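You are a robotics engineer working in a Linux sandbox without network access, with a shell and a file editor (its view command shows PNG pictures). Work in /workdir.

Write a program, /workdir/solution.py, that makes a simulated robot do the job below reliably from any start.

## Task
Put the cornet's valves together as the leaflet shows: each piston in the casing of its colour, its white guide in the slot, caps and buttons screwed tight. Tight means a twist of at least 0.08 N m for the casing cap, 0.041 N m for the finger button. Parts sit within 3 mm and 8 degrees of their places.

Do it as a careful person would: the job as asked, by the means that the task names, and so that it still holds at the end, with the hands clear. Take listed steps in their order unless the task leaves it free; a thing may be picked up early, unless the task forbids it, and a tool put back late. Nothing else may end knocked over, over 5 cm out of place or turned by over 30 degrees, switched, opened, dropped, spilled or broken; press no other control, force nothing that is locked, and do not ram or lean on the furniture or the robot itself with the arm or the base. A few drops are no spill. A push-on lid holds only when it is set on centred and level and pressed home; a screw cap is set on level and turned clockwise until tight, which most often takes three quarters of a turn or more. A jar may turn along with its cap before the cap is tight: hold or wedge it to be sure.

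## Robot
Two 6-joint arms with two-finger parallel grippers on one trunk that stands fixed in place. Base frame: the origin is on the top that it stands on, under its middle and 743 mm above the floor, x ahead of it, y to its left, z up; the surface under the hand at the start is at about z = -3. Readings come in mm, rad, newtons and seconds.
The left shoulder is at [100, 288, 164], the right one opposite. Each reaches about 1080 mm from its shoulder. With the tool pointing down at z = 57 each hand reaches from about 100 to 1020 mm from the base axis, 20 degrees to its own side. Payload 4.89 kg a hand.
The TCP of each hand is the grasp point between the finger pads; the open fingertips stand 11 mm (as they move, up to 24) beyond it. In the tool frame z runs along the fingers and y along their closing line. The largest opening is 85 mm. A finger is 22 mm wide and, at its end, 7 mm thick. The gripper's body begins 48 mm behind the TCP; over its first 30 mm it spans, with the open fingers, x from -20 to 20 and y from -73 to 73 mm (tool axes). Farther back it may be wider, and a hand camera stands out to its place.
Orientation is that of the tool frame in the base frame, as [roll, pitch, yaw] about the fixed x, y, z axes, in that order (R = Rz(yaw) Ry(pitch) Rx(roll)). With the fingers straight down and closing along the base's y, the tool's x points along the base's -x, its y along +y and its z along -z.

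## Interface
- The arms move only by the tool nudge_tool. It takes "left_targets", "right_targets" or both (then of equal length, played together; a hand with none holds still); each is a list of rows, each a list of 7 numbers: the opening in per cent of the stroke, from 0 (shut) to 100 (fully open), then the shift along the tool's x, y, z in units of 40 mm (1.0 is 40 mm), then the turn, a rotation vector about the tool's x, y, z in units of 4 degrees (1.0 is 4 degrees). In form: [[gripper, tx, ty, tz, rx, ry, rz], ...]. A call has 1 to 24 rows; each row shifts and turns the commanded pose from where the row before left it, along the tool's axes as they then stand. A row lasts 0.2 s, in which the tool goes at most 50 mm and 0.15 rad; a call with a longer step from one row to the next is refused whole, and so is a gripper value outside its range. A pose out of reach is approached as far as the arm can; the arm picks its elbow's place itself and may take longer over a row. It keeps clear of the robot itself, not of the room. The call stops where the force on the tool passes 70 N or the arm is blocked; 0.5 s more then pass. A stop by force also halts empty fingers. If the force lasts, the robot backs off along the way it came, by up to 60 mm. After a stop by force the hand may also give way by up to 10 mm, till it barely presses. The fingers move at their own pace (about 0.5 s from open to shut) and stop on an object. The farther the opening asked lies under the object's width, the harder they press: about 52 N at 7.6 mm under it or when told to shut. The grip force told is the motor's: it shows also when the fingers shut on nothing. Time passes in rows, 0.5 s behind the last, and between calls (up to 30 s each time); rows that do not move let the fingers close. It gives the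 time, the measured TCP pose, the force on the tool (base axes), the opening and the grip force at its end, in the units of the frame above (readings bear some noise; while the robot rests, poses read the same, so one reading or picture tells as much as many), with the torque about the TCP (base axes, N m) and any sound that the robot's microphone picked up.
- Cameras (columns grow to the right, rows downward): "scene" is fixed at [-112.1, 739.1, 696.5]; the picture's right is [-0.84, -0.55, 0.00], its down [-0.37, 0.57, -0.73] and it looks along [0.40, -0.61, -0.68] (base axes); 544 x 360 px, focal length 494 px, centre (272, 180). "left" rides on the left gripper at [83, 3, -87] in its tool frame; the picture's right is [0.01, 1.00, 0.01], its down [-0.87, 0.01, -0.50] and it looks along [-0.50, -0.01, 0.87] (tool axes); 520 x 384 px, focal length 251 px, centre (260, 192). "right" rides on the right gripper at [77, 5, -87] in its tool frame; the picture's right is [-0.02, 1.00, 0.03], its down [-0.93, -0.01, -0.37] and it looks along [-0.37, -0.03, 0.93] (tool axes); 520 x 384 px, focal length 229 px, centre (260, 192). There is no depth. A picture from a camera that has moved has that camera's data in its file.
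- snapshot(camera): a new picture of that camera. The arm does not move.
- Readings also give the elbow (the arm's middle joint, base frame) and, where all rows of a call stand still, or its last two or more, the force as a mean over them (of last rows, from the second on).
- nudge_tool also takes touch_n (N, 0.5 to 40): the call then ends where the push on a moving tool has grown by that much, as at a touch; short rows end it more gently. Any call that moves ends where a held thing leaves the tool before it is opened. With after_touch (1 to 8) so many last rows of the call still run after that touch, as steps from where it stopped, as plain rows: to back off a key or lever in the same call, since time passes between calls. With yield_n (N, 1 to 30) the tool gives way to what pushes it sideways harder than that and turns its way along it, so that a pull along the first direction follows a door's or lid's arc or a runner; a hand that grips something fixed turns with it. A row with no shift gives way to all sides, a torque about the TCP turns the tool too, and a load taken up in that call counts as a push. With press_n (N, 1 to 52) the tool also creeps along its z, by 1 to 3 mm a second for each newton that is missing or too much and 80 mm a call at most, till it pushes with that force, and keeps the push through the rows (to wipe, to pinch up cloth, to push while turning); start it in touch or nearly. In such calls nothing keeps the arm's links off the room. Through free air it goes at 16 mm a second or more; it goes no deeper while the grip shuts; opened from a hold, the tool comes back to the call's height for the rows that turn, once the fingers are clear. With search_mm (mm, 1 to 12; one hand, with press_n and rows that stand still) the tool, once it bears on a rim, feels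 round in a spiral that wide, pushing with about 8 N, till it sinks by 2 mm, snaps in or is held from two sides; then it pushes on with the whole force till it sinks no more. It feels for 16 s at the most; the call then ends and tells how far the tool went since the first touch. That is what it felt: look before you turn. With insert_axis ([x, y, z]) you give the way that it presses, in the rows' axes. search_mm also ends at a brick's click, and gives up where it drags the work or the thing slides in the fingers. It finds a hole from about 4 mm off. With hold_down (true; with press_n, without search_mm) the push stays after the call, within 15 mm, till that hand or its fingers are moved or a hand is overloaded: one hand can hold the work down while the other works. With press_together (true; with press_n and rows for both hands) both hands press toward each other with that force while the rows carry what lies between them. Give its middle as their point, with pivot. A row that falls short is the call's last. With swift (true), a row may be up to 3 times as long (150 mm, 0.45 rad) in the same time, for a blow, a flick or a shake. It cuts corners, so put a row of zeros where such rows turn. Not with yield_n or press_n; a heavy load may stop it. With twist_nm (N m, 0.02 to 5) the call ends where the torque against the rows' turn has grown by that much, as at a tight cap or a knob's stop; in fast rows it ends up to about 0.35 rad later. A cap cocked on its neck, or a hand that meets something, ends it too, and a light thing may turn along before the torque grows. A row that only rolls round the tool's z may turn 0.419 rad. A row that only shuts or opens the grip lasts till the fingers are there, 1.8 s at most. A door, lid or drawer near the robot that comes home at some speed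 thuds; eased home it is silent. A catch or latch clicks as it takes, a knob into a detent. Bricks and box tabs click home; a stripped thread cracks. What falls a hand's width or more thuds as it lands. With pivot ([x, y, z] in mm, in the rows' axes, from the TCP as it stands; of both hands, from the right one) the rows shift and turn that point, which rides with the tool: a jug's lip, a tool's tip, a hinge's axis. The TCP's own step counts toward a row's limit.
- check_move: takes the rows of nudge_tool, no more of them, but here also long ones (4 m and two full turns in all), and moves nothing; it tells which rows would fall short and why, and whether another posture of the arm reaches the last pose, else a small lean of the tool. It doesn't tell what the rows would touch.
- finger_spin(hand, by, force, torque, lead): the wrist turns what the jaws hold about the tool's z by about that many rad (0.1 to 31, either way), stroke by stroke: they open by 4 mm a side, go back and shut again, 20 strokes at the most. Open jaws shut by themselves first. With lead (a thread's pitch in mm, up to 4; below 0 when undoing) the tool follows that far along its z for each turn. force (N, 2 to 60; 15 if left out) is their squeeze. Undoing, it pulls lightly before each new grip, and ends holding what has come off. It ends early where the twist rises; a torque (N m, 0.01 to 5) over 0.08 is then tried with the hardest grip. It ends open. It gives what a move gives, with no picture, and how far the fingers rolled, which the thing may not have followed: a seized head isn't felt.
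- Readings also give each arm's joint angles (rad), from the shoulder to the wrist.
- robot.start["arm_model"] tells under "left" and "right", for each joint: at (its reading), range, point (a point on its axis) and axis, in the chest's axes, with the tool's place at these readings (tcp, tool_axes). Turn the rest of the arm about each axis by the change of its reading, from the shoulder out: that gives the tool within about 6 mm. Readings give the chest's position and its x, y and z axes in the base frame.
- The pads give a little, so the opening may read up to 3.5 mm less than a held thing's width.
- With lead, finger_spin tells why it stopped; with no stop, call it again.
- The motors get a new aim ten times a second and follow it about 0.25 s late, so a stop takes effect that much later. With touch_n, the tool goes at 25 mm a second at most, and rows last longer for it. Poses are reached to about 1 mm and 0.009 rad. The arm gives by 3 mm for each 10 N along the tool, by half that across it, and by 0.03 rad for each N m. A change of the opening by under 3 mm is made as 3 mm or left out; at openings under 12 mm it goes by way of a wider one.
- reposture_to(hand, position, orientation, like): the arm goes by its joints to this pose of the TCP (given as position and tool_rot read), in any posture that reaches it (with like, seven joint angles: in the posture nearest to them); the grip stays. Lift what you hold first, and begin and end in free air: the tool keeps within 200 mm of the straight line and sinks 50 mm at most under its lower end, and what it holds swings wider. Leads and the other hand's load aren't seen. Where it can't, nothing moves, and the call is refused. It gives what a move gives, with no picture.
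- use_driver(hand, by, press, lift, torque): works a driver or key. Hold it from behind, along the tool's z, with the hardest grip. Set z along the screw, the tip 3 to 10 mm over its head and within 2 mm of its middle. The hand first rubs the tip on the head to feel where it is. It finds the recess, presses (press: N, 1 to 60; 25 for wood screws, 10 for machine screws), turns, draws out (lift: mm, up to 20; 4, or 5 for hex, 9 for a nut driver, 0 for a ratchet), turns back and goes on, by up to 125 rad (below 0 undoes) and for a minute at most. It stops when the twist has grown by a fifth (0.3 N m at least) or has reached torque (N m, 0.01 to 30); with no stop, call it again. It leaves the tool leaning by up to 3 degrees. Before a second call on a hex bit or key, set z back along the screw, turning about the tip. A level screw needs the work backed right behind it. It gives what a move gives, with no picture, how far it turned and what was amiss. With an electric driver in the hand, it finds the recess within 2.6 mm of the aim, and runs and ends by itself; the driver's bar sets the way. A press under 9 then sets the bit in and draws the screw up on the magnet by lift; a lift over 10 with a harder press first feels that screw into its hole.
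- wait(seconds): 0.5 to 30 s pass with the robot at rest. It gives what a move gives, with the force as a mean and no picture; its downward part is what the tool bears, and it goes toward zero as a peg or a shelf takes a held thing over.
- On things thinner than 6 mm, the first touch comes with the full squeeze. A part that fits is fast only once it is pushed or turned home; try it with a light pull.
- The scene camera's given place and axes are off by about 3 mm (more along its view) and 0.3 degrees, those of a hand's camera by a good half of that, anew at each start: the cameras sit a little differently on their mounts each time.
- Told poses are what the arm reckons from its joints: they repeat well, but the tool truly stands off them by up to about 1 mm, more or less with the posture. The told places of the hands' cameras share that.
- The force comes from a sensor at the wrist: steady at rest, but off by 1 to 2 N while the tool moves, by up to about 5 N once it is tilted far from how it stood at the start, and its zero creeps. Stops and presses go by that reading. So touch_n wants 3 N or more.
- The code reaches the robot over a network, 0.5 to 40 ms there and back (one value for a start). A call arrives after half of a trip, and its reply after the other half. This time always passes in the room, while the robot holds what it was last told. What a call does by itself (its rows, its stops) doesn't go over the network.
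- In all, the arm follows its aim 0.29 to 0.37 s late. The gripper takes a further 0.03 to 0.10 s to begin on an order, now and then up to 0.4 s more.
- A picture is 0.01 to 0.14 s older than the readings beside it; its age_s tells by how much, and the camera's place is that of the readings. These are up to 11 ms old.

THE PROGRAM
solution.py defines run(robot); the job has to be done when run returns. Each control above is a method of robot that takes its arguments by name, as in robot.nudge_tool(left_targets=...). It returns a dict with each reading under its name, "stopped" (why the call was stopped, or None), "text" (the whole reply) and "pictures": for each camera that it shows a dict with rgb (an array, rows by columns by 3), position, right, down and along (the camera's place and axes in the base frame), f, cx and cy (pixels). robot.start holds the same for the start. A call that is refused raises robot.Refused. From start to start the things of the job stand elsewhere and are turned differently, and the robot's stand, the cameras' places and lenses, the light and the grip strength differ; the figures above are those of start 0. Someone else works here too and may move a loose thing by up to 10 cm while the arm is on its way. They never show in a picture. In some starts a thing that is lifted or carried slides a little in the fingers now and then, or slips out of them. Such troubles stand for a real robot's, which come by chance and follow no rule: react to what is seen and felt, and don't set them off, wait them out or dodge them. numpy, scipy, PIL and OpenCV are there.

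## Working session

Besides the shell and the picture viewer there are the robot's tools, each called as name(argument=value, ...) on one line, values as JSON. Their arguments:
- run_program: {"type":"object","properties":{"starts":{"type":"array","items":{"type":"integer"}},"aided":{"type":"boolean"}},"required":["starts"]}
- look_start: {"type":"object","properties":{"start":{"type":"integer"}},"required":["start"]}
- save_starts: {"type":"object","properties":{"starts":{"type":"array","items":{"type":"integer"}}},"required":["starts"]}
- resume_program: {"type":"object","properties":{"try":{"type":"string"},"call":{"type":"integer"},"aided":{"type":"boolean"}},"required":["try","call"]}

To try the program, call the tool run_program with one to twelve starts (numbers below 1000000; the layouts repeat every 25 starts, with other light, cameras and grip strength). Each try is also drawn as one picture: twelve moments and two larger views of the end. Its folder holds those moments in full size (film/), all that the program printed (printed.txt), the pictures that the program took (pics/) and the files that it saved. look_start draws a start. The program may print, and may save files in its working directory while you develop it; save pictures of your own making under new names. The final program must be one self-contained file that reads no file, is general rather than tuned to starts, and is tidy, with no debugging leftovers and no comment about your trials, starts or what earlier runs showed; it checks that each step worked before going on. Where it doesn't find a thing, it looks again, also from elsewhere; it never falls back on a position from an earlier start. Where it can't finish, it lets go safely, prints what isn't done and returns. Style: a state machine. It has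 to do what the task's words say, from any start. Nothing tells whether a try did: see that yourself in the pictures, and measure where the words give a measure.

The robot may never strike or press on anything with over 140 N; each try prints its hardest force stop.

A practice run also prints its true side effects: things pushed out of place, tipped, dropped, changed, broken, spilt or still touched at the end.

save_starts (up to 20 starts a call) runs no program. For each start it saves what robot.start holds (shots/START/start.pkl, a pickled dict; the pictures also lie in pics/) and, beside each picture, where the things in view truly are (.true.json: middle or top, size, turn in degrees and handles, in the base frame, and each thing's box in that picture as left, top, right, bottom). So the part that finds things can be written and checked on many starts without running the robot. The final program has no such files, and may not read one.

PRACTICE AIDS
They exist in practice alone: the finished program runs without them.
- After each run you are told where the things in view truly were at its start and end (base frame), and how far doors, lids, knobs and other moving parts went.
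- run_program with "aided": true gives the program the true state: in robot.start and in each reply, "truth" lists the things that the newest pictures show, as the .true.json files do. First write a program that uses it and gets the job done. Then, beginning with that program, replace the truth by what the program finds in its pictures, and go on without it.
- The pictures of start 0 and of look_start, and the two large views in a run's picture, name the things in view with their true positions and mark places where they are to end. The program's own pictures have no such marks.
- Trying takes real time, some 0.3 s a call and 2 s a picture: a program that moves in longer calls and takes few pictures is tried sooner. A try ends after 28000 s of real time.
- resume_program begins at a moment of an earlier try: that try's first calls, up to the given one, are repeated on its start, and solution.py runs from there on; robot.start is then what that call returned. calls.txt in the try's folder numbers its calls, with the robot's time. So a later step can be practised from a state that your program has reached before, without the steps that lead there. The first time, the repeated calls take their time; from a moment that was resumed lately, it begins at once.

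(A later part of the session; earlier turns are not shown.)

```bash
cd /workdir && ls && ls dev dev/src && wc -l dev/src/*.py && cat dev/mk.sh
```

```text
__pycache__
dev
pics
runs
shots
solution.py
start0
dev:
aid.py
ba.py
boards.pkl
cal.pkl
data.py
e1.py
e10.py
e11.py
e12.py
e13.py
e14.py
e15.py
e2.py
e3.py
e4.py
e5.py
e6.py
e7.py
e8.py
e9.py
ed.py
fake.py
geo.py
kin.py
lab.py
layouts.txt
lg.sh
m.png
mk.sh
mos.py
overlay.py
rec12.pkl
rec14.pkl
rec2.pkl
rec21.pkl
rec22.pkl
rec24.pkl
rec3.pkl
rec5.pkl
rec9.pkl
spot.pkl
spot3.pkl
src
t.py
t2.py
t_b.py
t_ba.py
t_boards.py
t_det.py
t_g.py
t_hand.py
t_pis.py
t_plan.py
t_rec.py
t_smoke.py
t_spot.py
t_spot2.py
t_spot3.py
t_spot4.py
t_spot5.py
t_v.py
tab.py
tab2.py
v.py
xlib.py

dev/src:
a_geometry.py
b_robot_model.py
c_bench.py
d_views.py
e_fixtures.py
f_parts.py
m_arm.py
n_plans.py
p_fitting.py
z_job.py
   207 dev/src/a_geometry.py
    88 dev/src/b_robot_model.py
   240 dev/src/c_bench.py
   115 dev/src/d_views.py
   257 dev/src/e_fixtures.py
   175 dev/src/f_parts.py
   311 dev/src/m_arm.py
   139 dev/src/n_plans.py
   158 dev/src/p_fitting.py
   329 dev/src/z_job.py
  2019 total
#!/bin/bash
# mk.sh [job pickle to resume from]
cd /workdir; cat dev/src/*.py dev/aid.py > solution.py
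[ -n "$1" ] && python3 -c "
import sys,zlib,base64; print('import zlib,base64; RESUME=zlib.decompress(base64.b64decode(%r)); G[\"n\"]=%d'%(base64.b64encode(zlib.compress(open('$1','rb').read())),int('$1'[-8:-4])))" >> solution.py
python3 -m pyflakes solution.py 2>/dev/null | grep -v "redefinition" ; python3 -m py_compile solution.py
```

```bash
cd /workdir && dev/mk.sh && wc -c solution.py dev/src/*.py && cat dev/aid.py && cat dev/lg.sh
```

```text
107469 solution.py
  7719 dev/src/a_geometry.py
  4609 dev/src/b_robot_model.py
 11044 dev/src/c_bench.py
  5844 dev/src/d_views.py
 14718 dev/src/e_fixtures.py
  9944 dev/src/f_parts.py
 15945 dev/src/m_arm.py
  7416 dev/src/n_plans.py
  7908 dev/src/p_fitting.py
 15575 dev/src/z_job.py
208191 total

import pickle,time,resource
np.set_printoptions(suppress=True,linewidth=200,precision=1)
def dump(v): return dict(pic=dict(rgb=v.rgb,position=v.told.p,right=v.told.R[:,0],down=v.told.R[:,1],along=v.told.R[:,2],f=v.focal,cx=v.middle[0]+.5,cy=v.middle[1]+.5),tool=(v.tool.p,v.tool.R),opening=v.opening,arms=[(a.start,a.start+a.axis*a.length,a.radius) for a in v.arms],err=v.mount_error.copy(),truth=getattr(v,'truth',None))
def dpart(p): return p and (ORDER.index(p.kind),p.size,p.centre,p.axis,p.colour,p.guide,p.strength,p.examined)
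def upart(d): return d and Part(ORDER[d[0]],*d[1:])
def dfix(f): return f and (f.origin,f.yaw,f.size)
def ufix(f): return f and Fixture(*f)
G={'n':0,'job':None,'truth':[]}
LOG=open('log.txt','w'); RAW=open('raw.txt','w')
def log(*a): LOG.write('%d '%G['n']+' '.join(('%.2f'%x if isinstance(x,float) else str(x)) for x in a)+'\n'); LOG.flush()
_print=print
def print(*a): log('!!',*a); 'tight at' in a[0] or _print(*a)
def pp(p): return p and '%s%s T%d s%.0f'%(p.kind.name,p.centre,p.tilt,min(p.strength,999))+(' %s g%.0f'%(p.colour,bearing(p.guide)) if p.guide is not None else '')
def near_truth(c):
    T=[t for t in G['truth'] if t['name'].split()[-1] in('spring','piston','cap','button')]
    if not T: return ''
    t=min(T,key=lambda t:norm(c-t['centre'])); return '| true %s %s T%s Y%s'%(t['name'],np.array(t['centre'])-c,t['tilt'],t['yaw'])
CAP_CALLS=1600
class Enough(BaseException): pass
class Spy:
    def __init__(s,robot): s.r=robot; s.start=robot.start; s.Refused=robot.Refused
    def __getattr__(s,n):
        def f(**k):
            G['n']+=1
            if G['n']>CAP_CALLS: raise Enough()
            r=getattr(s.r,n)(**k)
            if n=='nudge_tool': RAW.write('%d %s %s\n'%(G['n'],{a:(len(b) if isinstance(b,list) else round(b,2)) for a,b in k.items()},' '.join(str(r[list(k)[0][:-8]+'_'+w]) for w in('position','tool_rot','wrist_force','wrist_torque','finger_gap'))+' '+str(r['stopped'])[:60])); RAW.flush()
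            if n=='snapshot': G['truth']=r.get('truth') or []
            if r.get('stopped') and 'asked' not in r['stopped']: log('STOP',r['stopped'])
            if 'heard' in r['text']: log([l for l in r['text'].split('\n') if 'heard' in l][0][:90])
            return r
        return f
def after(cls,name):
    def deco(g):
        f=getattr(cls,name) if cls else globals()[name]
        def w(*a,**k):
            r=f(*a,**k)
            try: g(r,*a,**k)
            except Exception as e: log('AID ERROR',name,repr(e))
            return r
        setattr(cls,name,w) if cls else globals().update({name:w})
    return deco
@after(Arm,'look')
def _(v,a): v.truth=G['truth']
@after(Arm,'close_on')
def _(r,a,p):
    if G['state']!='tighten' or not r: log('  close',r,a.gap,p.width,a.read('grasp_force'),a.read('wrist_force'))
@after(Arm,'move')
def _(r,a,*x,**k):
    if 'twist_nm' in k: G['tw'].append('%.0f%s/%.0f'%(1000*a.read('wrist_torque')[2],'*' if r else '',a.read('wrist_force')[2]))
@after(Fitting,'sinks')
def _(r,f,a,b,*x): log('  sinks',r,'to',float(b),'at',G.get('h'),f.offset[:2],float(f.spin),f.arm.load)
@after(Arm,'feel')
def _(r,a,*x):
    f=G['job'].fitting
    if G['state']=='check': j=G['job']; log('   proud',(a.pose.out([0,0,fingertip(a.opening)])-j.valve.at(a.cornet,j.kind.seat+j.kind.height))[2],r,a.load,a.gap)
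    if f: G['h']='%.1f%s'%(f.height,'*' if r else '')
@after(Fitting,'press_to')
def _(r,f,h,p):
    if p>4.1: log('    press',float(h),float(p),'->',G.get('h'),float(f.spin),f.arm.load)
@after(Fitting,'slide_to')
def _(r,f,h,p): log('    slide',G.get('h'),float(p),f.arm.load,f.offset)
@after(Fitting,'is_on_stem')
def _(r,f): log('  on stem',r)
@after(Fitting,'stroke_range')
def _(r,f,o): log('  range',r)
@after(Job,'close_views')
def _(r,j,a,place,*x): pickle.dump(dict(views=[dump(v) for v in r],place=place,job=djob(j)),open('views%04d.pkl'%G['n'],'wb')); log('  views',a.name,len(r),place,near_truth(place))
@after(None,'recognise')
def _(r,*a,hasty=False): hasty or log('  rec',pp(r),near_truth(r.centre))
@after(None,'guide_profile')
def _(r,V,p): G['gv']=V
@after(Job,'read_piston')
def _(r,*a): pickle.dump(dict(views=[dump(v) for v in G.pop('gv')],part=dpart(r)),open('guide%04d.pkl'%G['n'],'wb')); log('  piston',pp(r),near_truth(r.centre))
@after(None,'fit_rims')
def _(r,*a): log('  rims',r[0].at(RIM_HEIGHT*UP),r[0].yaw,'%.3f'%r[0].size,r[1])
@after(None,'seen_in_hand')
def _(r,v,h):
    pickle.dump(dict(view=dump(v),hold=dpart(h)),open('hand%04d.pkl'%G['n'],'wb')); log('  hand',pp(h),'->',r.centre-h.centre,r.tilt-h.tilt,'miss',v.tool.p-G['job'].arm.aim.p,near_truth(r.carried_by(v.tool).centre))
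def djob(j):
    b=j.bench
    return dict(level=b.level,leaflet=b.leaflet and (b.leaflet.p,b.leaflet.R),fix=[dfix(f) for f in(b.cornet,b.rack,b.tray)],parts=[dpart(p) for p in b.parts],valves=[(v.place,v.colour,[dpart(p) for p in v.parts]) for v in b.valves],
        arms=[(a.aim.p,a.aim.R,a.opening,dpart(a.held),a.mount_error,dfix(a.cornet)) for a in j.arms],hope=j.hope.astype(np.float16))
def ujob(j,d):
    b=j.bench; b.level=d['level']; b.leaflet=Pose(*d['leaflet']); b.cornet,b.rack,b.tray=map(ufix,d['fix']); b.parts=list(map(upart,d['parts'])); b.valves=[Valve(y,c,list(map(upart,P))) for y,c,P in d['valves']]; b.fixed=b.fixed_things()
    for a,(p,R,o,h,e,c) in zip(j.arms,d['arms']): a.aim,a.opening,a.held,a.mount_error,a.cornet=Pose(p,R),o,upart(h),e,ufix(c)
    j.hope=d['hope'].astype(float); j.spots[...,2]=b.floor(j.spots)
def traced(name):
    f=getattr(Job,name)
    def w(j):
        if name=='survey' and RESUME: ujob(j,pickle.loads(RESUME)); return State.CHOOSE
        if name=='choose': pickle.dump(djob(j),open('job%04d.pkl'%G['n'],'wb'))
        G['state']=name; G['tw']=[]
        if name!='choose': log(name.upper(),j.arm.name,'t%.0f cpu%.0f mem%d'%(j.arm.readings['t'],time.process_time(),resource.getrusage(0).ru_maxrss//1000))
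        try: r=f(j)
        finally:
            if G['tw']: log('  tw',' '.join(G['tw']))
            if name=='survey': pickle.dump({a.name[0]+str(i):dump(v) for a in j.arms for i,v in enumerate(j.overview[a])},open('overview.pkl','wb'))
        if name=='choose': log('CHOOSE',j.kind.name,j.valve.colour,pp(j.part))
        if name=='sight_valves': log([(v.place,v.colour) for v in j.bench.valves],'level',j.bench.level,'\n   '+'; '.join(pp(p) for p in sorted(j.bench.parts,key=lambda p:-p.strength)[3:15]))
        return r
    setattr(Job,name,w)
for _s in State:
    if _s is not State.END: traced(_s.name.lower())
RESUME=None
def run(robot):
    G['job']=Job(Spy(robot))
    try: G['job'].run()
    except Enough: print('CALL CAP')
    except Exception as e:
        import traceback; log(traceback.format_exc()); raise SystemExit('CRASH '+repr(e))
#!/bin/bash
# compact log
for d in "$@"; do echo == $d; cut -c1-150 $d/log.txt | grep  "piston piston\|hand piston\|press\|slide\|sinks\|!!\|SET_D\|SEARCH\|STOP\|stem False\|proud\|close False.* [0-9]*\.[0-9]* [1-9]" | sed 's/ 0.00 / /; s/-> \[0. 0. 0.\]//' | awk '/sinks False/{printf "%s ",$7; next}{print}'; done
```

```bash
cd /workdir && cat dev/src/z_job.py
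```

```text
# -------------------------------------------------------------------------------- the state machine

# Where the left hand looks from at first: x, y, z, yaw, pitch. The right hand mirrors it.
SURVEY = ((300, 158, 290, -35, 35), (340, 10, 290, 15, 45), (340, 60, 320, -5, 15), (350, 80, 310, -170, 0),
          (130, 140, 305, -150, 0), (230, 50, 280, 0, 0), (200, 170, 280, 110, 0), (230, 270, 280, 60, 20),
          (330, 290, 305, 90, 20), (480, 235, 320, 110, 20))


class State(enum.Enum):
    SURVEY = enum.auto()
    SIGHT_VALVES = enum.auto()
    CHOOSE = enum.auto()
    SEARCH = enum.auto()
    EXAMINE = enum.auto()
    PICK = enum.auto()
    CARRY = enum.auto()
    SET_DOWN = enum.auto()
    INSERT = enum.auto()
    TIGHTEN = enum.auto()
    RELEASE = enum.auto()
    CHECK = enum.auto()
    RECOVER = enum.auto()
    FINISH = enum.auto()
    END = enum.auto()


# How often a state may be entered with no part fitted in between.
MOST_VISITS = {State.SURVEY: 4, State.SEARCH: 28, State.EXAMINE: 50, State.INSERT: 6, State.RECOVER: 10}


class Job:
    """Each state is the method of its name, which gives the next state or raises a Setback."""

    def __init__(self, robot):
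        self.bench, readings = Bench(), dict(robot.start)
        self.arms = left, right = [Arm(robot, readings, self.bench, name) for name in SIDES]
        left.other, right.other = right, left
        self.visits = collections.Counter()
        self.overview = {arm: [] for arm in self.arms}
        self.spots = grid(*(np.arange(low, high, 3) for low, high in zip(*BENCH_AREA)))
        self.hope = np.ones(self.spots.shape[:2])       # how likely it is that a part lies unnoticed on each spot
        self.arm = right
        self.kind = self.part = self.valve = self.fitting = None
        self.misfits = 0        # failed tries at fitting the part as it is now held

    def run(self):
        state = State.SURVEY
        while state is not State.END:
            self.visits[state] += 1
            if self.visits[state] > MOST_VISITS.get(state, math.inf):
                state = State.FINISH
            try:
                state = getattr(self, state.name.lower())()
            except Setback as setback:
                print(f"Setback: {setback}.")
                state = State.RECOVER

    # Getting to know the bench

    def survey(self):
        bench, again = self.bench, self.visits[State.SURVEY] - 1
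        for arm in reversed(self.arms):
            for x, y, z, yaw, pitch in SURVEY:
                place = np.array([x + 15.0 * again, y * arm.side, z + 25 * again])
                if arm.travel(Pose(place, tool_axes((yaw - 12 * again) * arm.side, pitch))):
                    self.overview[arm].append(arm.look())
        views = sum(self.overview.values(), [])
        leaflet = find_leaflet(views, bench.level)
        for arm in self.arms:
            leaflet = leaflet and calibrate_camera(self.overview[arm], leaflet)
        bench.leaflet = leaflet
        if not leaflet or not find_boards(views, bench):
            raise Setback("the leaflet, the cornet and the racks were not all found")
        bench.fixed = bench.fixed_things()
        return State.SIGHT_VALVES

    def sight_valves(self):
        bench, views = self.bench, []
        bench.parts = [Part(PISTON, bench.size, bench.rack.at((x, 0, RACK_FLOOR + PISTON.height / 2))) for x in RACK_PLACES]
        for arm in self.arms:
            own = arm.look_around(bench.cornet.at((RIM_HEIGHT + 2) * UP), 10, 5, (-15, 0, 15, 30))
            arm.cornet, match = fit_rims(own, bench.cornet) if len(own) > 2 else (None, 0)
            if match < 0.28:
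                raise Setback(f"the {arm.name} hand's camera does not make out the casings")
            views += own
        size = np.mean([arm.cornet.size for arm in self.arms])
        for arm in self.arms:
            arm.cornet = Fixture(arm.cornet.at(RIM_HEIGHT * UP) - size * RIM_HEIGHT * UP, arm.cornet.yaw, size)
        bench.settle(Fixture(np.mean([arm.cornet.origin for arm in self.arms], 0), self.arm.cornet.yaw, size))
        colours = name_colours([tint_of(views, bench.cornet.at((0, y, RIM_HEIGHT - 20)), 11.7 * size) for y in CASING_PLACES])
        bench.valves = sorted(map(Valve, CASING_PLACES, colours), key=lambda valve: -abs(valve.place))
        self.spots[..., 2] = bench.floor(self.spots)
        self.hope *= distance_to(bench.uprights(), self.spots + 8 * UP) > 5
        self.take_stock(sum(self.overview.values(), []), 0.2)
        return State.CHOOSE

    def take_stock(self, views, sharp_enough=0.8):
        """Adds guesses at the parts that the views show, and forgets those that they show to be gone."""
        if len(views) < 2:
            return
        bench = self.bench
        clears = [view.clear_of(bench.uprights()) for view in views]

        def sharpness(points):
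            return sum(view.sample(clear, points) * np.minimum(220 / norm(points - view.camera.p), 1) ** 2 for view, clear in zip(views, clears))

        shown = sharpness(self.spots + 8 * UP)
        self.hope *= np.exp(-np.minimum(shown, 2))
        parts = [part for part in bench.parts if part.kind is PISTON or not part.strength or sharpness(part.centre) < 2.5
                 or guess_at(views, clears, bench, part.centre, SMALL_KINDS).strength > CONVINCING]
        kinds = ORDER if bench.count(PISTON) < len(bench.valves) else SMALL_KINDS
        guesses = [guess_at(views, clears, bench, spot, kinds) for spot in tangled_spots(views, clears, self.spots, shown > sharp_enough)]
        bench.parts = []
        for part in sorted(parts + [guess for guess in guesses if guess.strength > 2], key=lambda part: -part.credit):
            if not any(part.overlaps(other) for other in bench.parts):
                bench.parts.append(part)

    def suspect(self, place):
        """Something that was here has gone, most likely not far."""
        self.hope += (self.hope > 0) * 2 / (1 + (norm((self.spots - place)[..., :2]) / 110) ** 4)

    # Finding the next part

    def choose(self):
        self.valve = min(self.bench.valves, key=lambda valve: len(valve.parts))
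        if not self.valve.lacks:
            return State.FINISH
        self.kind = self.valve.lacks[0]

        def promise(part):
            if part.kind is self.kind:
                return part.strength
            return part.strength / 2 if not part.examined and part.strength < 28 and PISTON not in (part.kind, self.kind) else 0

        self.part = max(self.bench.parts, key=promise, default=None)
        if not self.part or promise(self.part) < (2 * CONVINCING if self.hope.max() > 1.2 else 6 - self.visits[State.SEARCH] / 5):
            return State.SEARCH
        arms = self.arms_near(self.part.centre)
        self.arm, _ = next(grasps(arms, self.part, self.valve, 12), (arms[0], None))
        return State.EXAMINE

    def arms_near(self, place):
        return sorted(self.arms, key=lambda arm: -arm.side * place[1])

    def close_views(self, arm, place, radius, without=None):
        views = arm.look_around(place, radius, 4, without=without)
        return views if len(views) > 2 else views + arm.other.look_around(place, radius, 4 - len(views), without=without)

    def search(self):
        spot = self.spots.reshape(-1, 3)[np.argmax(blur(self.hope, 12) * self.hope ** 0.3)]
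        views = self.close_views(self.arms_near(spot)[0], spot + 10 * UP, 25)
        self.hope[norm(self.spots - spot) < 45] *= 0.3
        self.take_stock(views)
        return State.CHOOSE

    def examine(self):
        bench, guess = self.bench, self.part
        views, part = [], replace(guess, strength=0)
        for arm in (self.arm, self.arm.other):
            views += self.close_views(arm, guess.at(62) if guess.kind is PISTON else guess.centre, 10, guess)
            if len(views) > 1 and guess.kind is PISTON:
                part = refine(views, guess, (2, 2, 1), 2 * bool(guess.tilt))
            elif len(views) > 1:
                part = recognise(views, bench, guess.centre, SMALL_KINDS)
            if not CONVINCING / 2 < part.strength < 2.2 * CONVINCING:
                break
        if part.strength < CONVINCING:
            part = replace(guess, strength=0)
            if guess.credit > 2 * CONVINCING:
                self.suspect(guess.centre)
        self.part = replace(part.straightened(), examined=True)
        bench.note(self.part, guess)
        self.take_stock(views)
        if self.part.strength and part.kind is PISTON:
            self.part = self.read_piston(self.part, views)
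            self.valve = next(valve for valve in bench.valves if valve.colour == self.part.colour)
        bench.note(self.part)
        return State.PICK if part.strength and part.kind is self.kind is self.valve.lacks[0] else State.CHOOSE

    def read_piston(self, piston, views):
        """The piston with its colour and, if it stands, the way of its guide, for which the camera goes round it."""
        piston = replace(piston, colour=name_colours([tint_of(views, piston.at(52), 8.3 * piston.size, piston.axis)])[0], guide=None)
        if piston.tilt > 20:
            return piston
        for attempt in range(6):
            ways, contrast, facing = guide_profile(views, piston)
            best = np.argmax(contrast)
            if contrast[best] > 0.6 - 0.04 * attempt and facing[best] > 0.93 - 0.15 * attempt:
                return replace(piston, guide=ways[best])
            side = ways[best if contrast[best] > 0.6 or attempt % 2 else np.argmin(facing)]
            views = views + self.arm.look_around(piston.at(62), 10, 1, (-40, -20, 0, 20, 40), piston, side + 0.7 * UP)
        raise Setback("the piston's guide was not seen")

    # Handling it

    def pick(self):
        part = self.part
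        for arm, visit in itertools.islice(grasps([self.arm, self.arm.other], part, self.valve), 40):
            if arm.travel(visit.hover, visit.pose, visit.opening):
                break
        else:
            self.bench.note(replace(part, strength=CONVINCING))       # others of its kind come first
            raise Setback(f"no hand gets at the {part.kind.name}")
        self.arm = arm
        blocked = arm.feel(visit.pose, 4, 3.0) and norm(arm.pose.p - visit.pose.p) > 3
        if blocked or not arm.close_on(part):
            arm.let_go(visit.opening)
            arm.move(visit.hover)
            self.suspect(part.centre)
            raise Setback(f"the {part.kind.name} is not where it was seen")
        self.bench.parts.remove(part)
        self.misfits = 0
        arm.held = part.seen_from(arm.pose).between_pads()
        arm.go(line_between(arm.aim, visit.hover, 6))
        return State.CARRY

    def carry(self):
        arm, self.fitting = self.arm, None
        for visit in itertools.islice(fittings(arm, arm.held, self.valve, self.bench.solids()), 8):
            if arm.travel(visit.hover, visit.pose):
                self.check_piston_in_hand()
                self.fitting = Fitting(arm, self.valve, visit)
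                return State.INSERT
        return State.SET_DOWN

    def check_piston_in_hand(self):
        """A piston is long, so its foot goes far astray if it tips in the fingers. With other parts, feeling will do."""
        arm, before = self.arm, self.arm.held
        if before.kind is PISTON:
            arm.held = seen_in_hand(arm.look(), before)
            if arm.held is not before:
                raise Setback("the piston has slid in the fingers")

    def set_down(self):
        arm, self.fitting = self.arm, None
        solids, spots = self.bench.solids(), free_spots(arm)
        for stance in STANCES:
            for visit in itertools.islice(restings(arm, arm.held, stance, spots, solids), 6):
                if arm.travel(visit.hover, visit.pose):
                    self.check_piston_in_hand()
                    arm.feel(visit.pose, 3, 2.0)
                    self.bench.parts.append(arm.held.carried_by(arm.pose))
                    arm.let_go(visit.opening)
                    arm.go(line_between(arm.aim, visit.hover, 6))
                    return State.CHOOSE
        raise Setback(f"there is no room to set the {arm.held.kind.name} down")

    def insert(self):
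        if not self.fitting.insert():
            self.misfits += 1
            raise Setback(f"the {self.kind.name} does not go to its seat in the {self.valve.colour} valve")
        return State.TIGHTEN if self.kind.twist else State.RELEASE

    def tighten(self):
        twist = self.fitting.tighten()
        if not twist:
            self.misfits += 1
            raise Setback(f"the {self.kind.name} of the {self.valve.colour} valve does not get tight")
        print(f"The {self.valve.colour} valve's {self.kind.name} is tight at {twist:.2f} N m.")
        return State.RELEASE

    def release(self):
        arm = self.arm
        arm.let_go(self.fitting.visit.opening)
        if self.kind is SPRING and arm.close_on(self.fitting.hold):
            arm.held = self.fitting.hold
            raise Setback("the spring has not dropped into its casing")
        self.valve.fill(self.bench.cornet)
        arm.back_off()
        return State.CHECK

    def check(self):
        """Makes sure that the part is in its seat, be it that it was put there or that it slipped over the valve."""
        kind, valve, fitting, self.fitting = self.kind, self.valve, self.fitting, None
        slipped = kind in valve.lacks
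        if slipped:
            valve.fill(self.bench.cornet)
        if kind is SPRING:      # out of the fingers' reach in the casing; one that slipped is there if it is nowhere else
            for _ in range(3 * slipped):
                self.search()
            proud = -math.inf if slipped and self.bench.count(SPRING) > len(self.bench.valves) else 0
        else:
            proud = fitting.press_on_top(22 + 0.7 * kind.height * slipped)
        if proud < -4.2:
            self.suspect(valve.parts.pop().centre)
            raise Setback(f"the {kind.name} is not in the {valve.colour} valve")
        if proud > 3 or slipped and kind.twist:
            fitted = valve.parts.pop()
            self.part = replace(fitted, centre=fitted.centre + (proud + 1) * UP)
            self.bench.note(self.part)
            return State.PICK
        self.visits.clear()
        return State.CHOOSE

    # When something went wrong, and the end

    def recover(self):
        if not self.bench.valves:
            return State.SURVEY
        arm = self.arm
        if arm.held and not arm.grips(arm.held):
            arm.held = None
            self.suspect(arm.pose.p)
            self.bench.note(replace(self.part, strength=CONVINCING, examined=False))     # it may have dropped back
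        arm.back_off()
        if arm.held:
            return State.SET_DOWN if self.misfits > (self.kind is PISTON) else State.CARRY
        return State.CHECK if self.fitting else State.CHOOSE

    def finish(self):
        with contextlib.suppress(Setback):
            self.recover()
            if self.arm.held:
                self.set_down()
        for arm in self.arms:
            with contextlib.suppress(Setback):
                arm.park()
        missing = [f"the {valve.colour} valve's {kind.name}" for valve in self.bench.valves for kind in valve.lacks]
        if not self.bench.valves:
            print("Not done: the cornet's valves were not found.")
        else:
            print(f"Not done: {', '.join(missing)}." if missing else "The valves are put together.")
        return State.END


def run(robot):
    Job(robot).run()
```

```bash
cd /workdir && cat dev/src/m_arm.py
```

```text
# ---------------------------------------------------------------------------------- moving the arms

class Setback(Exception):
    """A step did not work out; the state machine goes on from what it then sees and feels."""


SQUEEZE = 4.5                # how far under a part's width the fingers are told to close
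GIVE = 0.3                   # mm that the arm yields for each newton along the tool
TRAVEL_MARGIN = 12.0
OVER_LOOSE_PARTS = 58.0
SELF_MARGIN = 28.0
SHOULDER_ROOM = 90.0
SHOULDER_TUCKED_IN = 0.25   # from this swing on, the shoulder is turned away from the work
TRAVEL_WEIGHTS = np.array([1.0, 1.0, 0.8, 0.5, 0.5, 0.15])


def parked(swing):
    """Joint angles with the arm drawn back and the hand high over the table."""
    return np.array([swing, -0.3, 1.15, 0.85, math.pi / 2, 0.0])


class Arm:
    """One arm with its gripper and camera. It keeps track of the commanded pose, which rows are relative to."""

    def __init__(self, robot, readings, bench, name):
        self.robot, self.readings, self.bench, self.name, self.side = robot, readings, bench, name, SIDES[name]
        self.aim, self.opening = self.pose, self.gap
        self.unloaded = self.read("wrist_force")
        self.other = None
        self.held = None        # the part in the fingers, in the tool frame
        self.mount_error = np.zeros(6)
        self.cornet = None      # where this arm's own camera sees it

    def read(self, what):
        return np.array(self.readings[f"{self.name}_{what}"], float)

    @property
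    def pose(self):
        return Pose(self.read("position"), Rotation.from_euler("xyz", self.read("tool_rot")).as_matrix())

    @property
    def gap(self):
        return float(np.clip(self.read("finger_gap"), 0, FULL_OPENING))

    @property
    def load(self):
        """The force on the tool, less what the sensor last read in free air."""
        return self.read("wrist_force") - self.unloaded

    @property
    def joints(self):
        return joint_angles(self.side, self.aim)

    def links(self):
        return arm_shape(self.side, self.joints)[1]

    def look(self):
        self.readings.update(self.robot.wait(seconds=0.8))
        picture = self.robot.snapshot(camera=self.name)["pictures"][self.name]
        arms = [Cone(a - r * unit(b - a), b + r * unit(b - a), r + 8) for arm in (self, self.other) for a, b, r in arm.links()[:3]]
        return View(picture, self.pose, self.gap, self.mount_error, arms)

    # Plain moves

    def follow(self, path, opening=None, push=None, **limits):
        """Plays the poses, pushing with that many newtons at most. Gives why it stopped early, or None."""
        self.opening = self.opening if opening is None else float(opening)
        for first in range(0, len(path), 24):
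            piece = path[first:first + 24]
            if push:
                limits["touch_n"] = float(np.clip(push + self.load @ unit(piece.p[-1] - self.aim.p), 3, 40))
            try:
                reply = self.robot.nudge_tool(**self.rows(piece), **limits)
            except self.robot.Refused as refusal:
                raise Setback(f"a move was refused: {refusal}")
            self.readings.update(reply)
            miss = norm(self.pose.p - piece.p[-1]) - GIVE * norm(self.load)
            if reply["stopped"] or miss > 8 or norm(self.pose.turn_to(piece[-1])) > 4:
                self.aim = self.pose
                return reply["stopped"] or "the arm fell short"
            self.aim = piece[-1].toward(self.pose, 0.5 if norm(self.load) < 1.5 else 0)
        return None

    def rows(self, path):
        starts = Pose.stack([self.aim, path])
        rows = [[100 * self.opening / FULL_OPENING, *start.into(end.p) / 40, *start.turn_to(end) / 4] for start, end in zip(starts, path)]
        return {f"{self.name}_targets": np.array(rows).tolist()}

    def move(self, goal, **limits):
        return self.follow(line_between(self.aim, goal), **limits)

    def grip(self, opening):
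        self.follow(Pose.stack([self.aim] * 3), opening)

    def go(self, path):
        """Follows a path through free air."""
        stopped = self.follow(path)
        if stopped:
            raise Setback(f"the {self.name} arm was stopped on its way: {stopped}")
        self.unloaded = self.read("wrist_force")
        self.check_hold()

    def feel(self, goal, push, step=5.0):
        """Moves toward the goal till it pushes with that many newtons. Tells whether that ended the move."""
        stopped = self.follow(line_between(self.aim, goal, step), push=push)
        self.check_hold()
        if stopped and "asked" not in stopped:
            raise Setback(f"the {self.name} arm was stopped: {stopped}")
        return bool(stopped)

    def close_on(self, part):
        """Shuts the fingers. Tells whether something as wide as the part is between them."""
        self.grip(max(part.width - SQUEEZE, 0))
        return self.grips(part)

    def grips(self, part):
        return abs(self.gap - part.width) < 2.2

    def check_hold(self):
        if self.held and not self.grips(self.held):
            raise Setback(f"the {self.held.kind.name} has left the fingers")

    def let_go(self, opening):
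        self.held = None
        self.grip(opening)

    # Room to move

    def hand(self, opening, held=None):
        return np.concatenate([hand_spheres(opening)] + ([held.spheres()] if held else []))

    def body(self, joints, hand):
        """Centres and radii of spheres round the hand, the wrist and the long links."""
        tool, links = arm_shape(self.side, joints)
        wrist = np.concatenate([beads(*link, 4) for link in links[5:]], -2)
        rest = np.concatenate([beads(*link, count) for link, count in zip(links[2:5], (9, 3, 9))], -2)
        return (tool.out(hand[:, :3]), hand[:, 3]), (wrist[..., :3], wrist[..., 3]), (rest[..., :3], rest[..., 3])

    def least_swing(self, solids):
        """How far outward the arm may swing before its shoulder, which then comes forward, gets near something."""
        swings = np.arange(SHOULDER_TUCKED_IN, -2.0, -0.02)
        shoulder = beads(*arm_shape(self.side, np.outer(swings, np.eye(6)[0]))[1][1], 4)[..., :3]
        free = (distance_to(solids, shoulder, SHOULDER_ROOM).min(-1) >= SHOULDER_ROOM) & bool(self.bench.cornet)
        return swings[max(np.cumprod(free).sum() - 1, 0)]

    def can_stand(self, joints, hand):
        """Which of these postures keep the joints in range and the arm off the robot and the bench."""
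        fine = ((joints > JOINT_LOW) & (joints < JOINT_HIGH)).all(-1)
        solids = self.bench.solids()
        fine &= joints[:, 0] > min(self.least_swing(solids), self.joints[0] - 0.002)
        if fine.any():
            groups, links = self.body(joints[fine], hand), arm_shape(self.side, joints[fine])[1]
            *post, thickness = self.other.links()[0]
            pairs = [*itertools.product(groups, (MAST, (*post, thickness + 5))), *itertools.product(groups[:2], links[:3])]
            spare = [(distance_to_segment(centres, start[..., None, :], end[..., None, :]) - radii - radius).min(-1) - SELF_MARGIN
                     for (centres, radii), (start, end, radius) in pairs]
            spare += [(distance_to(solids, centres, 80.0) - radii).min(-1) - 18 for centres, radii in groups[1:]]
            fine[fine] = np.min(spare, 0) > 0
        return fine

    def passes(self, joints, hand, links):
        """Which of these postures keep clear of these links of the other arm."""
        gaps = [(distance_to_segment(centres, start, end) - radii - radius).min(-1)
                for centres, radii in self.body(joints, hand) for start, end, radius in links]
        return np.min(gaps, 0) > 32

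    @staticmethod
    def clearance(poses, hand, solids):
        return (distance_to(solids, poses.out(hand[:, :3]), 60.0) - hand[:, 3]).min(-1)

    def sweep(self, start, end, pace=1.0):
        """Joint angles from start to end, a row apart at that share of the full speed."""
        count = 1
        while True:
            joints = np.linspace(start, end, count + 1)
            poses = arm_shape(self.side, joints)[0]
            turns = Rotation.from_matrix(np.swapaxes(poses.R[:-1], 1, 2) @ poses.R[1:]).magnitude()
            excess = max(norm(np.diff(poses.p, axis=0)).max() / 36, turns.max() / 0.13) / pace
            if excess <= 1:
                return joints
            count = math.ceil(count * excess)

    def route(self, goal):
        """A free way to these joint angles through a small roadmap whose edges are checked when needed, or None."""
        hand, solids = self.hand(self.gap, self.held), self.bench.solids()
        ends = arm_shape(self.side, np.array([self.joints, goal]))[0]
        rng = np.random.default_rng(0)
        stops = [ends] + [ends.shifted(rise * UP) for rise in (30, 70, 130, 200, 280, 360)] + [ends.backed(50), ends.backed(120)]
        stops.append(Pose(rng.uniform((180, -400, 240), (600, 400, 480), (30, 3)), tool_axes(rng.uniform(-120, 120, 30))))
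        for back in np.linspace(15, 110, 24):
            lean = Rotation.from_rotvec(rng.normal(0, 0.003 * back, 3)).as_matrix()
            stops.append(Pose(ends.backed(back).p + rng.normal(0, 0.1 * back, 3), ends.R @ lean))
        stops = Pose.stack(stops)
        nodes, margins = joint_angles(self.side, stops), self.clearance(stops, hand, solids)
        usable = self.can_stand(nodes, hand) & (margins > TRAVEL_MARGIN)
        usable[usable] = self.passes(nodes[usable], hand, self.other.links())
        cramped, usable[:2] = not usable[0], True
        nodes, margins = nodes[usable], np.minimum(margins[usable] - 1.5, TRAVEL_MARGIN)
        costs, checked = norm((nodes[:, None] - nodes) * TRAVEL_WEIGHTS) + 0.05, set()

        def is_free(a, b):
            joints = np.linspace(nodes[a], nodes[b], 3 * len(self.sweep(nodes[a], nodes[b])))[1:]
            under_way = joints[norm((joints - nodes[0]) * TRAVEL_WEIGHTS) > 0.06 * cramped]
            return (self.clearance(arm_shape(self.side, joints)[0], hand, solids).min() > min(margins[a], margins[b])
                    and self.can_stand(under_way, hand).all() and self.passes(under_way, hand, self.other.links()).all())

        for _ in range(150):
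            before, chain = dijkstra(costs, indices=1, return_predecessors=True)[1], [0]
            while chain[-1] != 1:
                if before[chain[-1]] < 0:
                    return None
                chain.append(before[chain[-1]])
            for a, b in zip(chain, chain[1:]):
                if (a, b) not in checked and not is_free(a, b):
                    costs[a, b] = costs[b, a] = 0
                    break
                checked.add((a, b))
            else:
                legs = [self.sweep(nodes[a], nodes[b], np.clip(margins[[a, b]].min() / 8, 0.3, 1)) for a, b in zip(chain, chain[1:])]
                return arm_shape(self.side, np.concatenate([leg[1:] for leg in legs]))[0]
        return None

    def robot_agrees(self, path):
        """Asks the robot whether it reaches the path, thinned to one call."""
        thinned = path[np.unique(np.linspace(0, len(path) - 1, 24).round().astype(int))]
        try:
            return "fall short" not in self.robot.check_move(**self.rows(thinned))["text"]
        except self.robot.Refused:
            return False

    def back_off(self):
        """Draws the hand upward or backward till it and what it holds are in free air."""
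        solids, hand = self.bench.solids(), self.hand(self.gap, self.held)

        def worth(path):
            grazing = np.minimum.accumulate(np.minimum(self.clearance(path, hand_spheres(self.opening), solids) + 1, 0))
            room = np.minimum(self.clearance(path, hand, solids), TRAVEL_MARGIN + 3)
            return room + 20 * grazing + 20 * self.can_stand(joint_angles(self.side, path), hand)

        paths = [line_between(self.aim, self.aim.shifted(140 * way), 7) for way in (UP, -self.aim.R[:, 2])]
        path = max(paths, key=lambda path: worth(path).max())
        self.follow(path[:1 + np.argmax(worth(path))])

    def park(self, suits=lambda links: True):
        """Lifts the arm out of the way, to a posture whose links suit. Tells whether there was one."""
        for swing in (0.3, 0.1, -0.1, -0.3, 0.7, -0.7, 1.1, 1.5, 2.0, 2.6):
            joints = parked(swing)
            if not suits(arm_shape(self.side, joints)[1]) or not self.can_stand(joints[None], self.hand(self.opening))[0]:
                continue
            if np.abs(joints - self.joints).max() < 0.02:
                return True
            path = self.route(joints)
            if path is not None and self.robot_agrees(path):
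                self.go(path)
                return True
        return False

    def travel(self, goal, then=None, opening=None):
        """Goes to the goal, from where the poses 'then' have to be in reach too. Tells whether there was a way."""
        onward = Pose.stack([goal] if then is None else [goal, then])
        joints, hand = joint_angles(self.side, onward), self.hand(self.gap if opening is None else opening, self.held)
        if not self.can_stand(joints, hand).all():
            return False
        if self.other.aim.p[2] < 500 or not self.passes(joints, hand, self.other.links()).all():
            if not self.other.park(lambda links: self.passes(joints, hand, links).all()):
                return False
        if opening is not None and opening < self.opening:
            self.grip(opening)
        path = self.route(joints[0])
        if path is None or not self.robot_agrees(Pose.stack([path, onward])):
            return False
        self.go(path)
        if opening is not None and opening > self.opening:
            self.grip(opening)
        return True

    # Looking closely

    def viewpoints(self, target, radius, pitches, without):
        """Poses from which the camera sees a ball round the target, the way to the camera at each, and how good the view is."""
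        yaw, pitch, depth = np.array(list(itertools.product(range(0, 360, 15), pitches, (45, 70, 105, 150, 210)))).T
        poses = Pose.putting(np.c_[38 - 0.25 * depth, 0 * depth, depth], target, tool_axes(yaw, pitch))
        hand, solids = self.hand(FULL_OPENING), self.bench.solids()
        poses = poses[self.clearance(poses, hand, solids) > TRAVEL_MARGIN + 3]
        poses = poses[poses.out(hand[:, :3])[..., 2].min(-1) > self.bench.level + OVER_LOOSE_PARTS]
        poses = poses[self.can_stand(joint_angles(self.side, poses), hand)]
        sights = poses.out(CAMERA_PLACE) - target
        rim = target + radius * np.r_[heading(np.arange(0, 360, 60)), [UP]]
        rays = rim[:, None] + unit(sights[:, None] + target - rim)[:, :, None] * np.arange(8, 170, 8)[:, None]
        hidden = distance_to(self.bench.solids(without), rays, 10.0) < 1
        for start, end, thickness in arm_shape(self.side, joint_angles(self.side, poses))[1][:3]:
            hidden |= distance_to_segment(rays, start[:, None, None], end[:, None, None]) < thickness + 5
        return poses, unit(sights), (1.02 - hidden.any(-1).mean(-1)) ** 3 / norm(sights)

    def look_around(self, target, radius, count, pitches=(-20, 0, 20, 40), without=None, side=None):
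        """Takes close pictures of a place from different sides, or from as near as it can to one side."""
        poses, sights, worth = self.viewpoints(target, radius, pitches, without)
        if side is not None:
            worth *= np.exp(-(angle_between(sights, side) / 30) ** 2)
        views = []
        for _ in range(count + 8):
            if len(views) == count or not worth.any():
                break
            best = np.argmax(worth)
            if self.travel(poses[best], opening=FULL_OPENING):
                views.append(self.look())
                worth *= np.minimum(angle_between(sights, sights[best]) / 55, 1)
            worth[angle_between(sights, sights[best]) < 8] = 0
        return views
```

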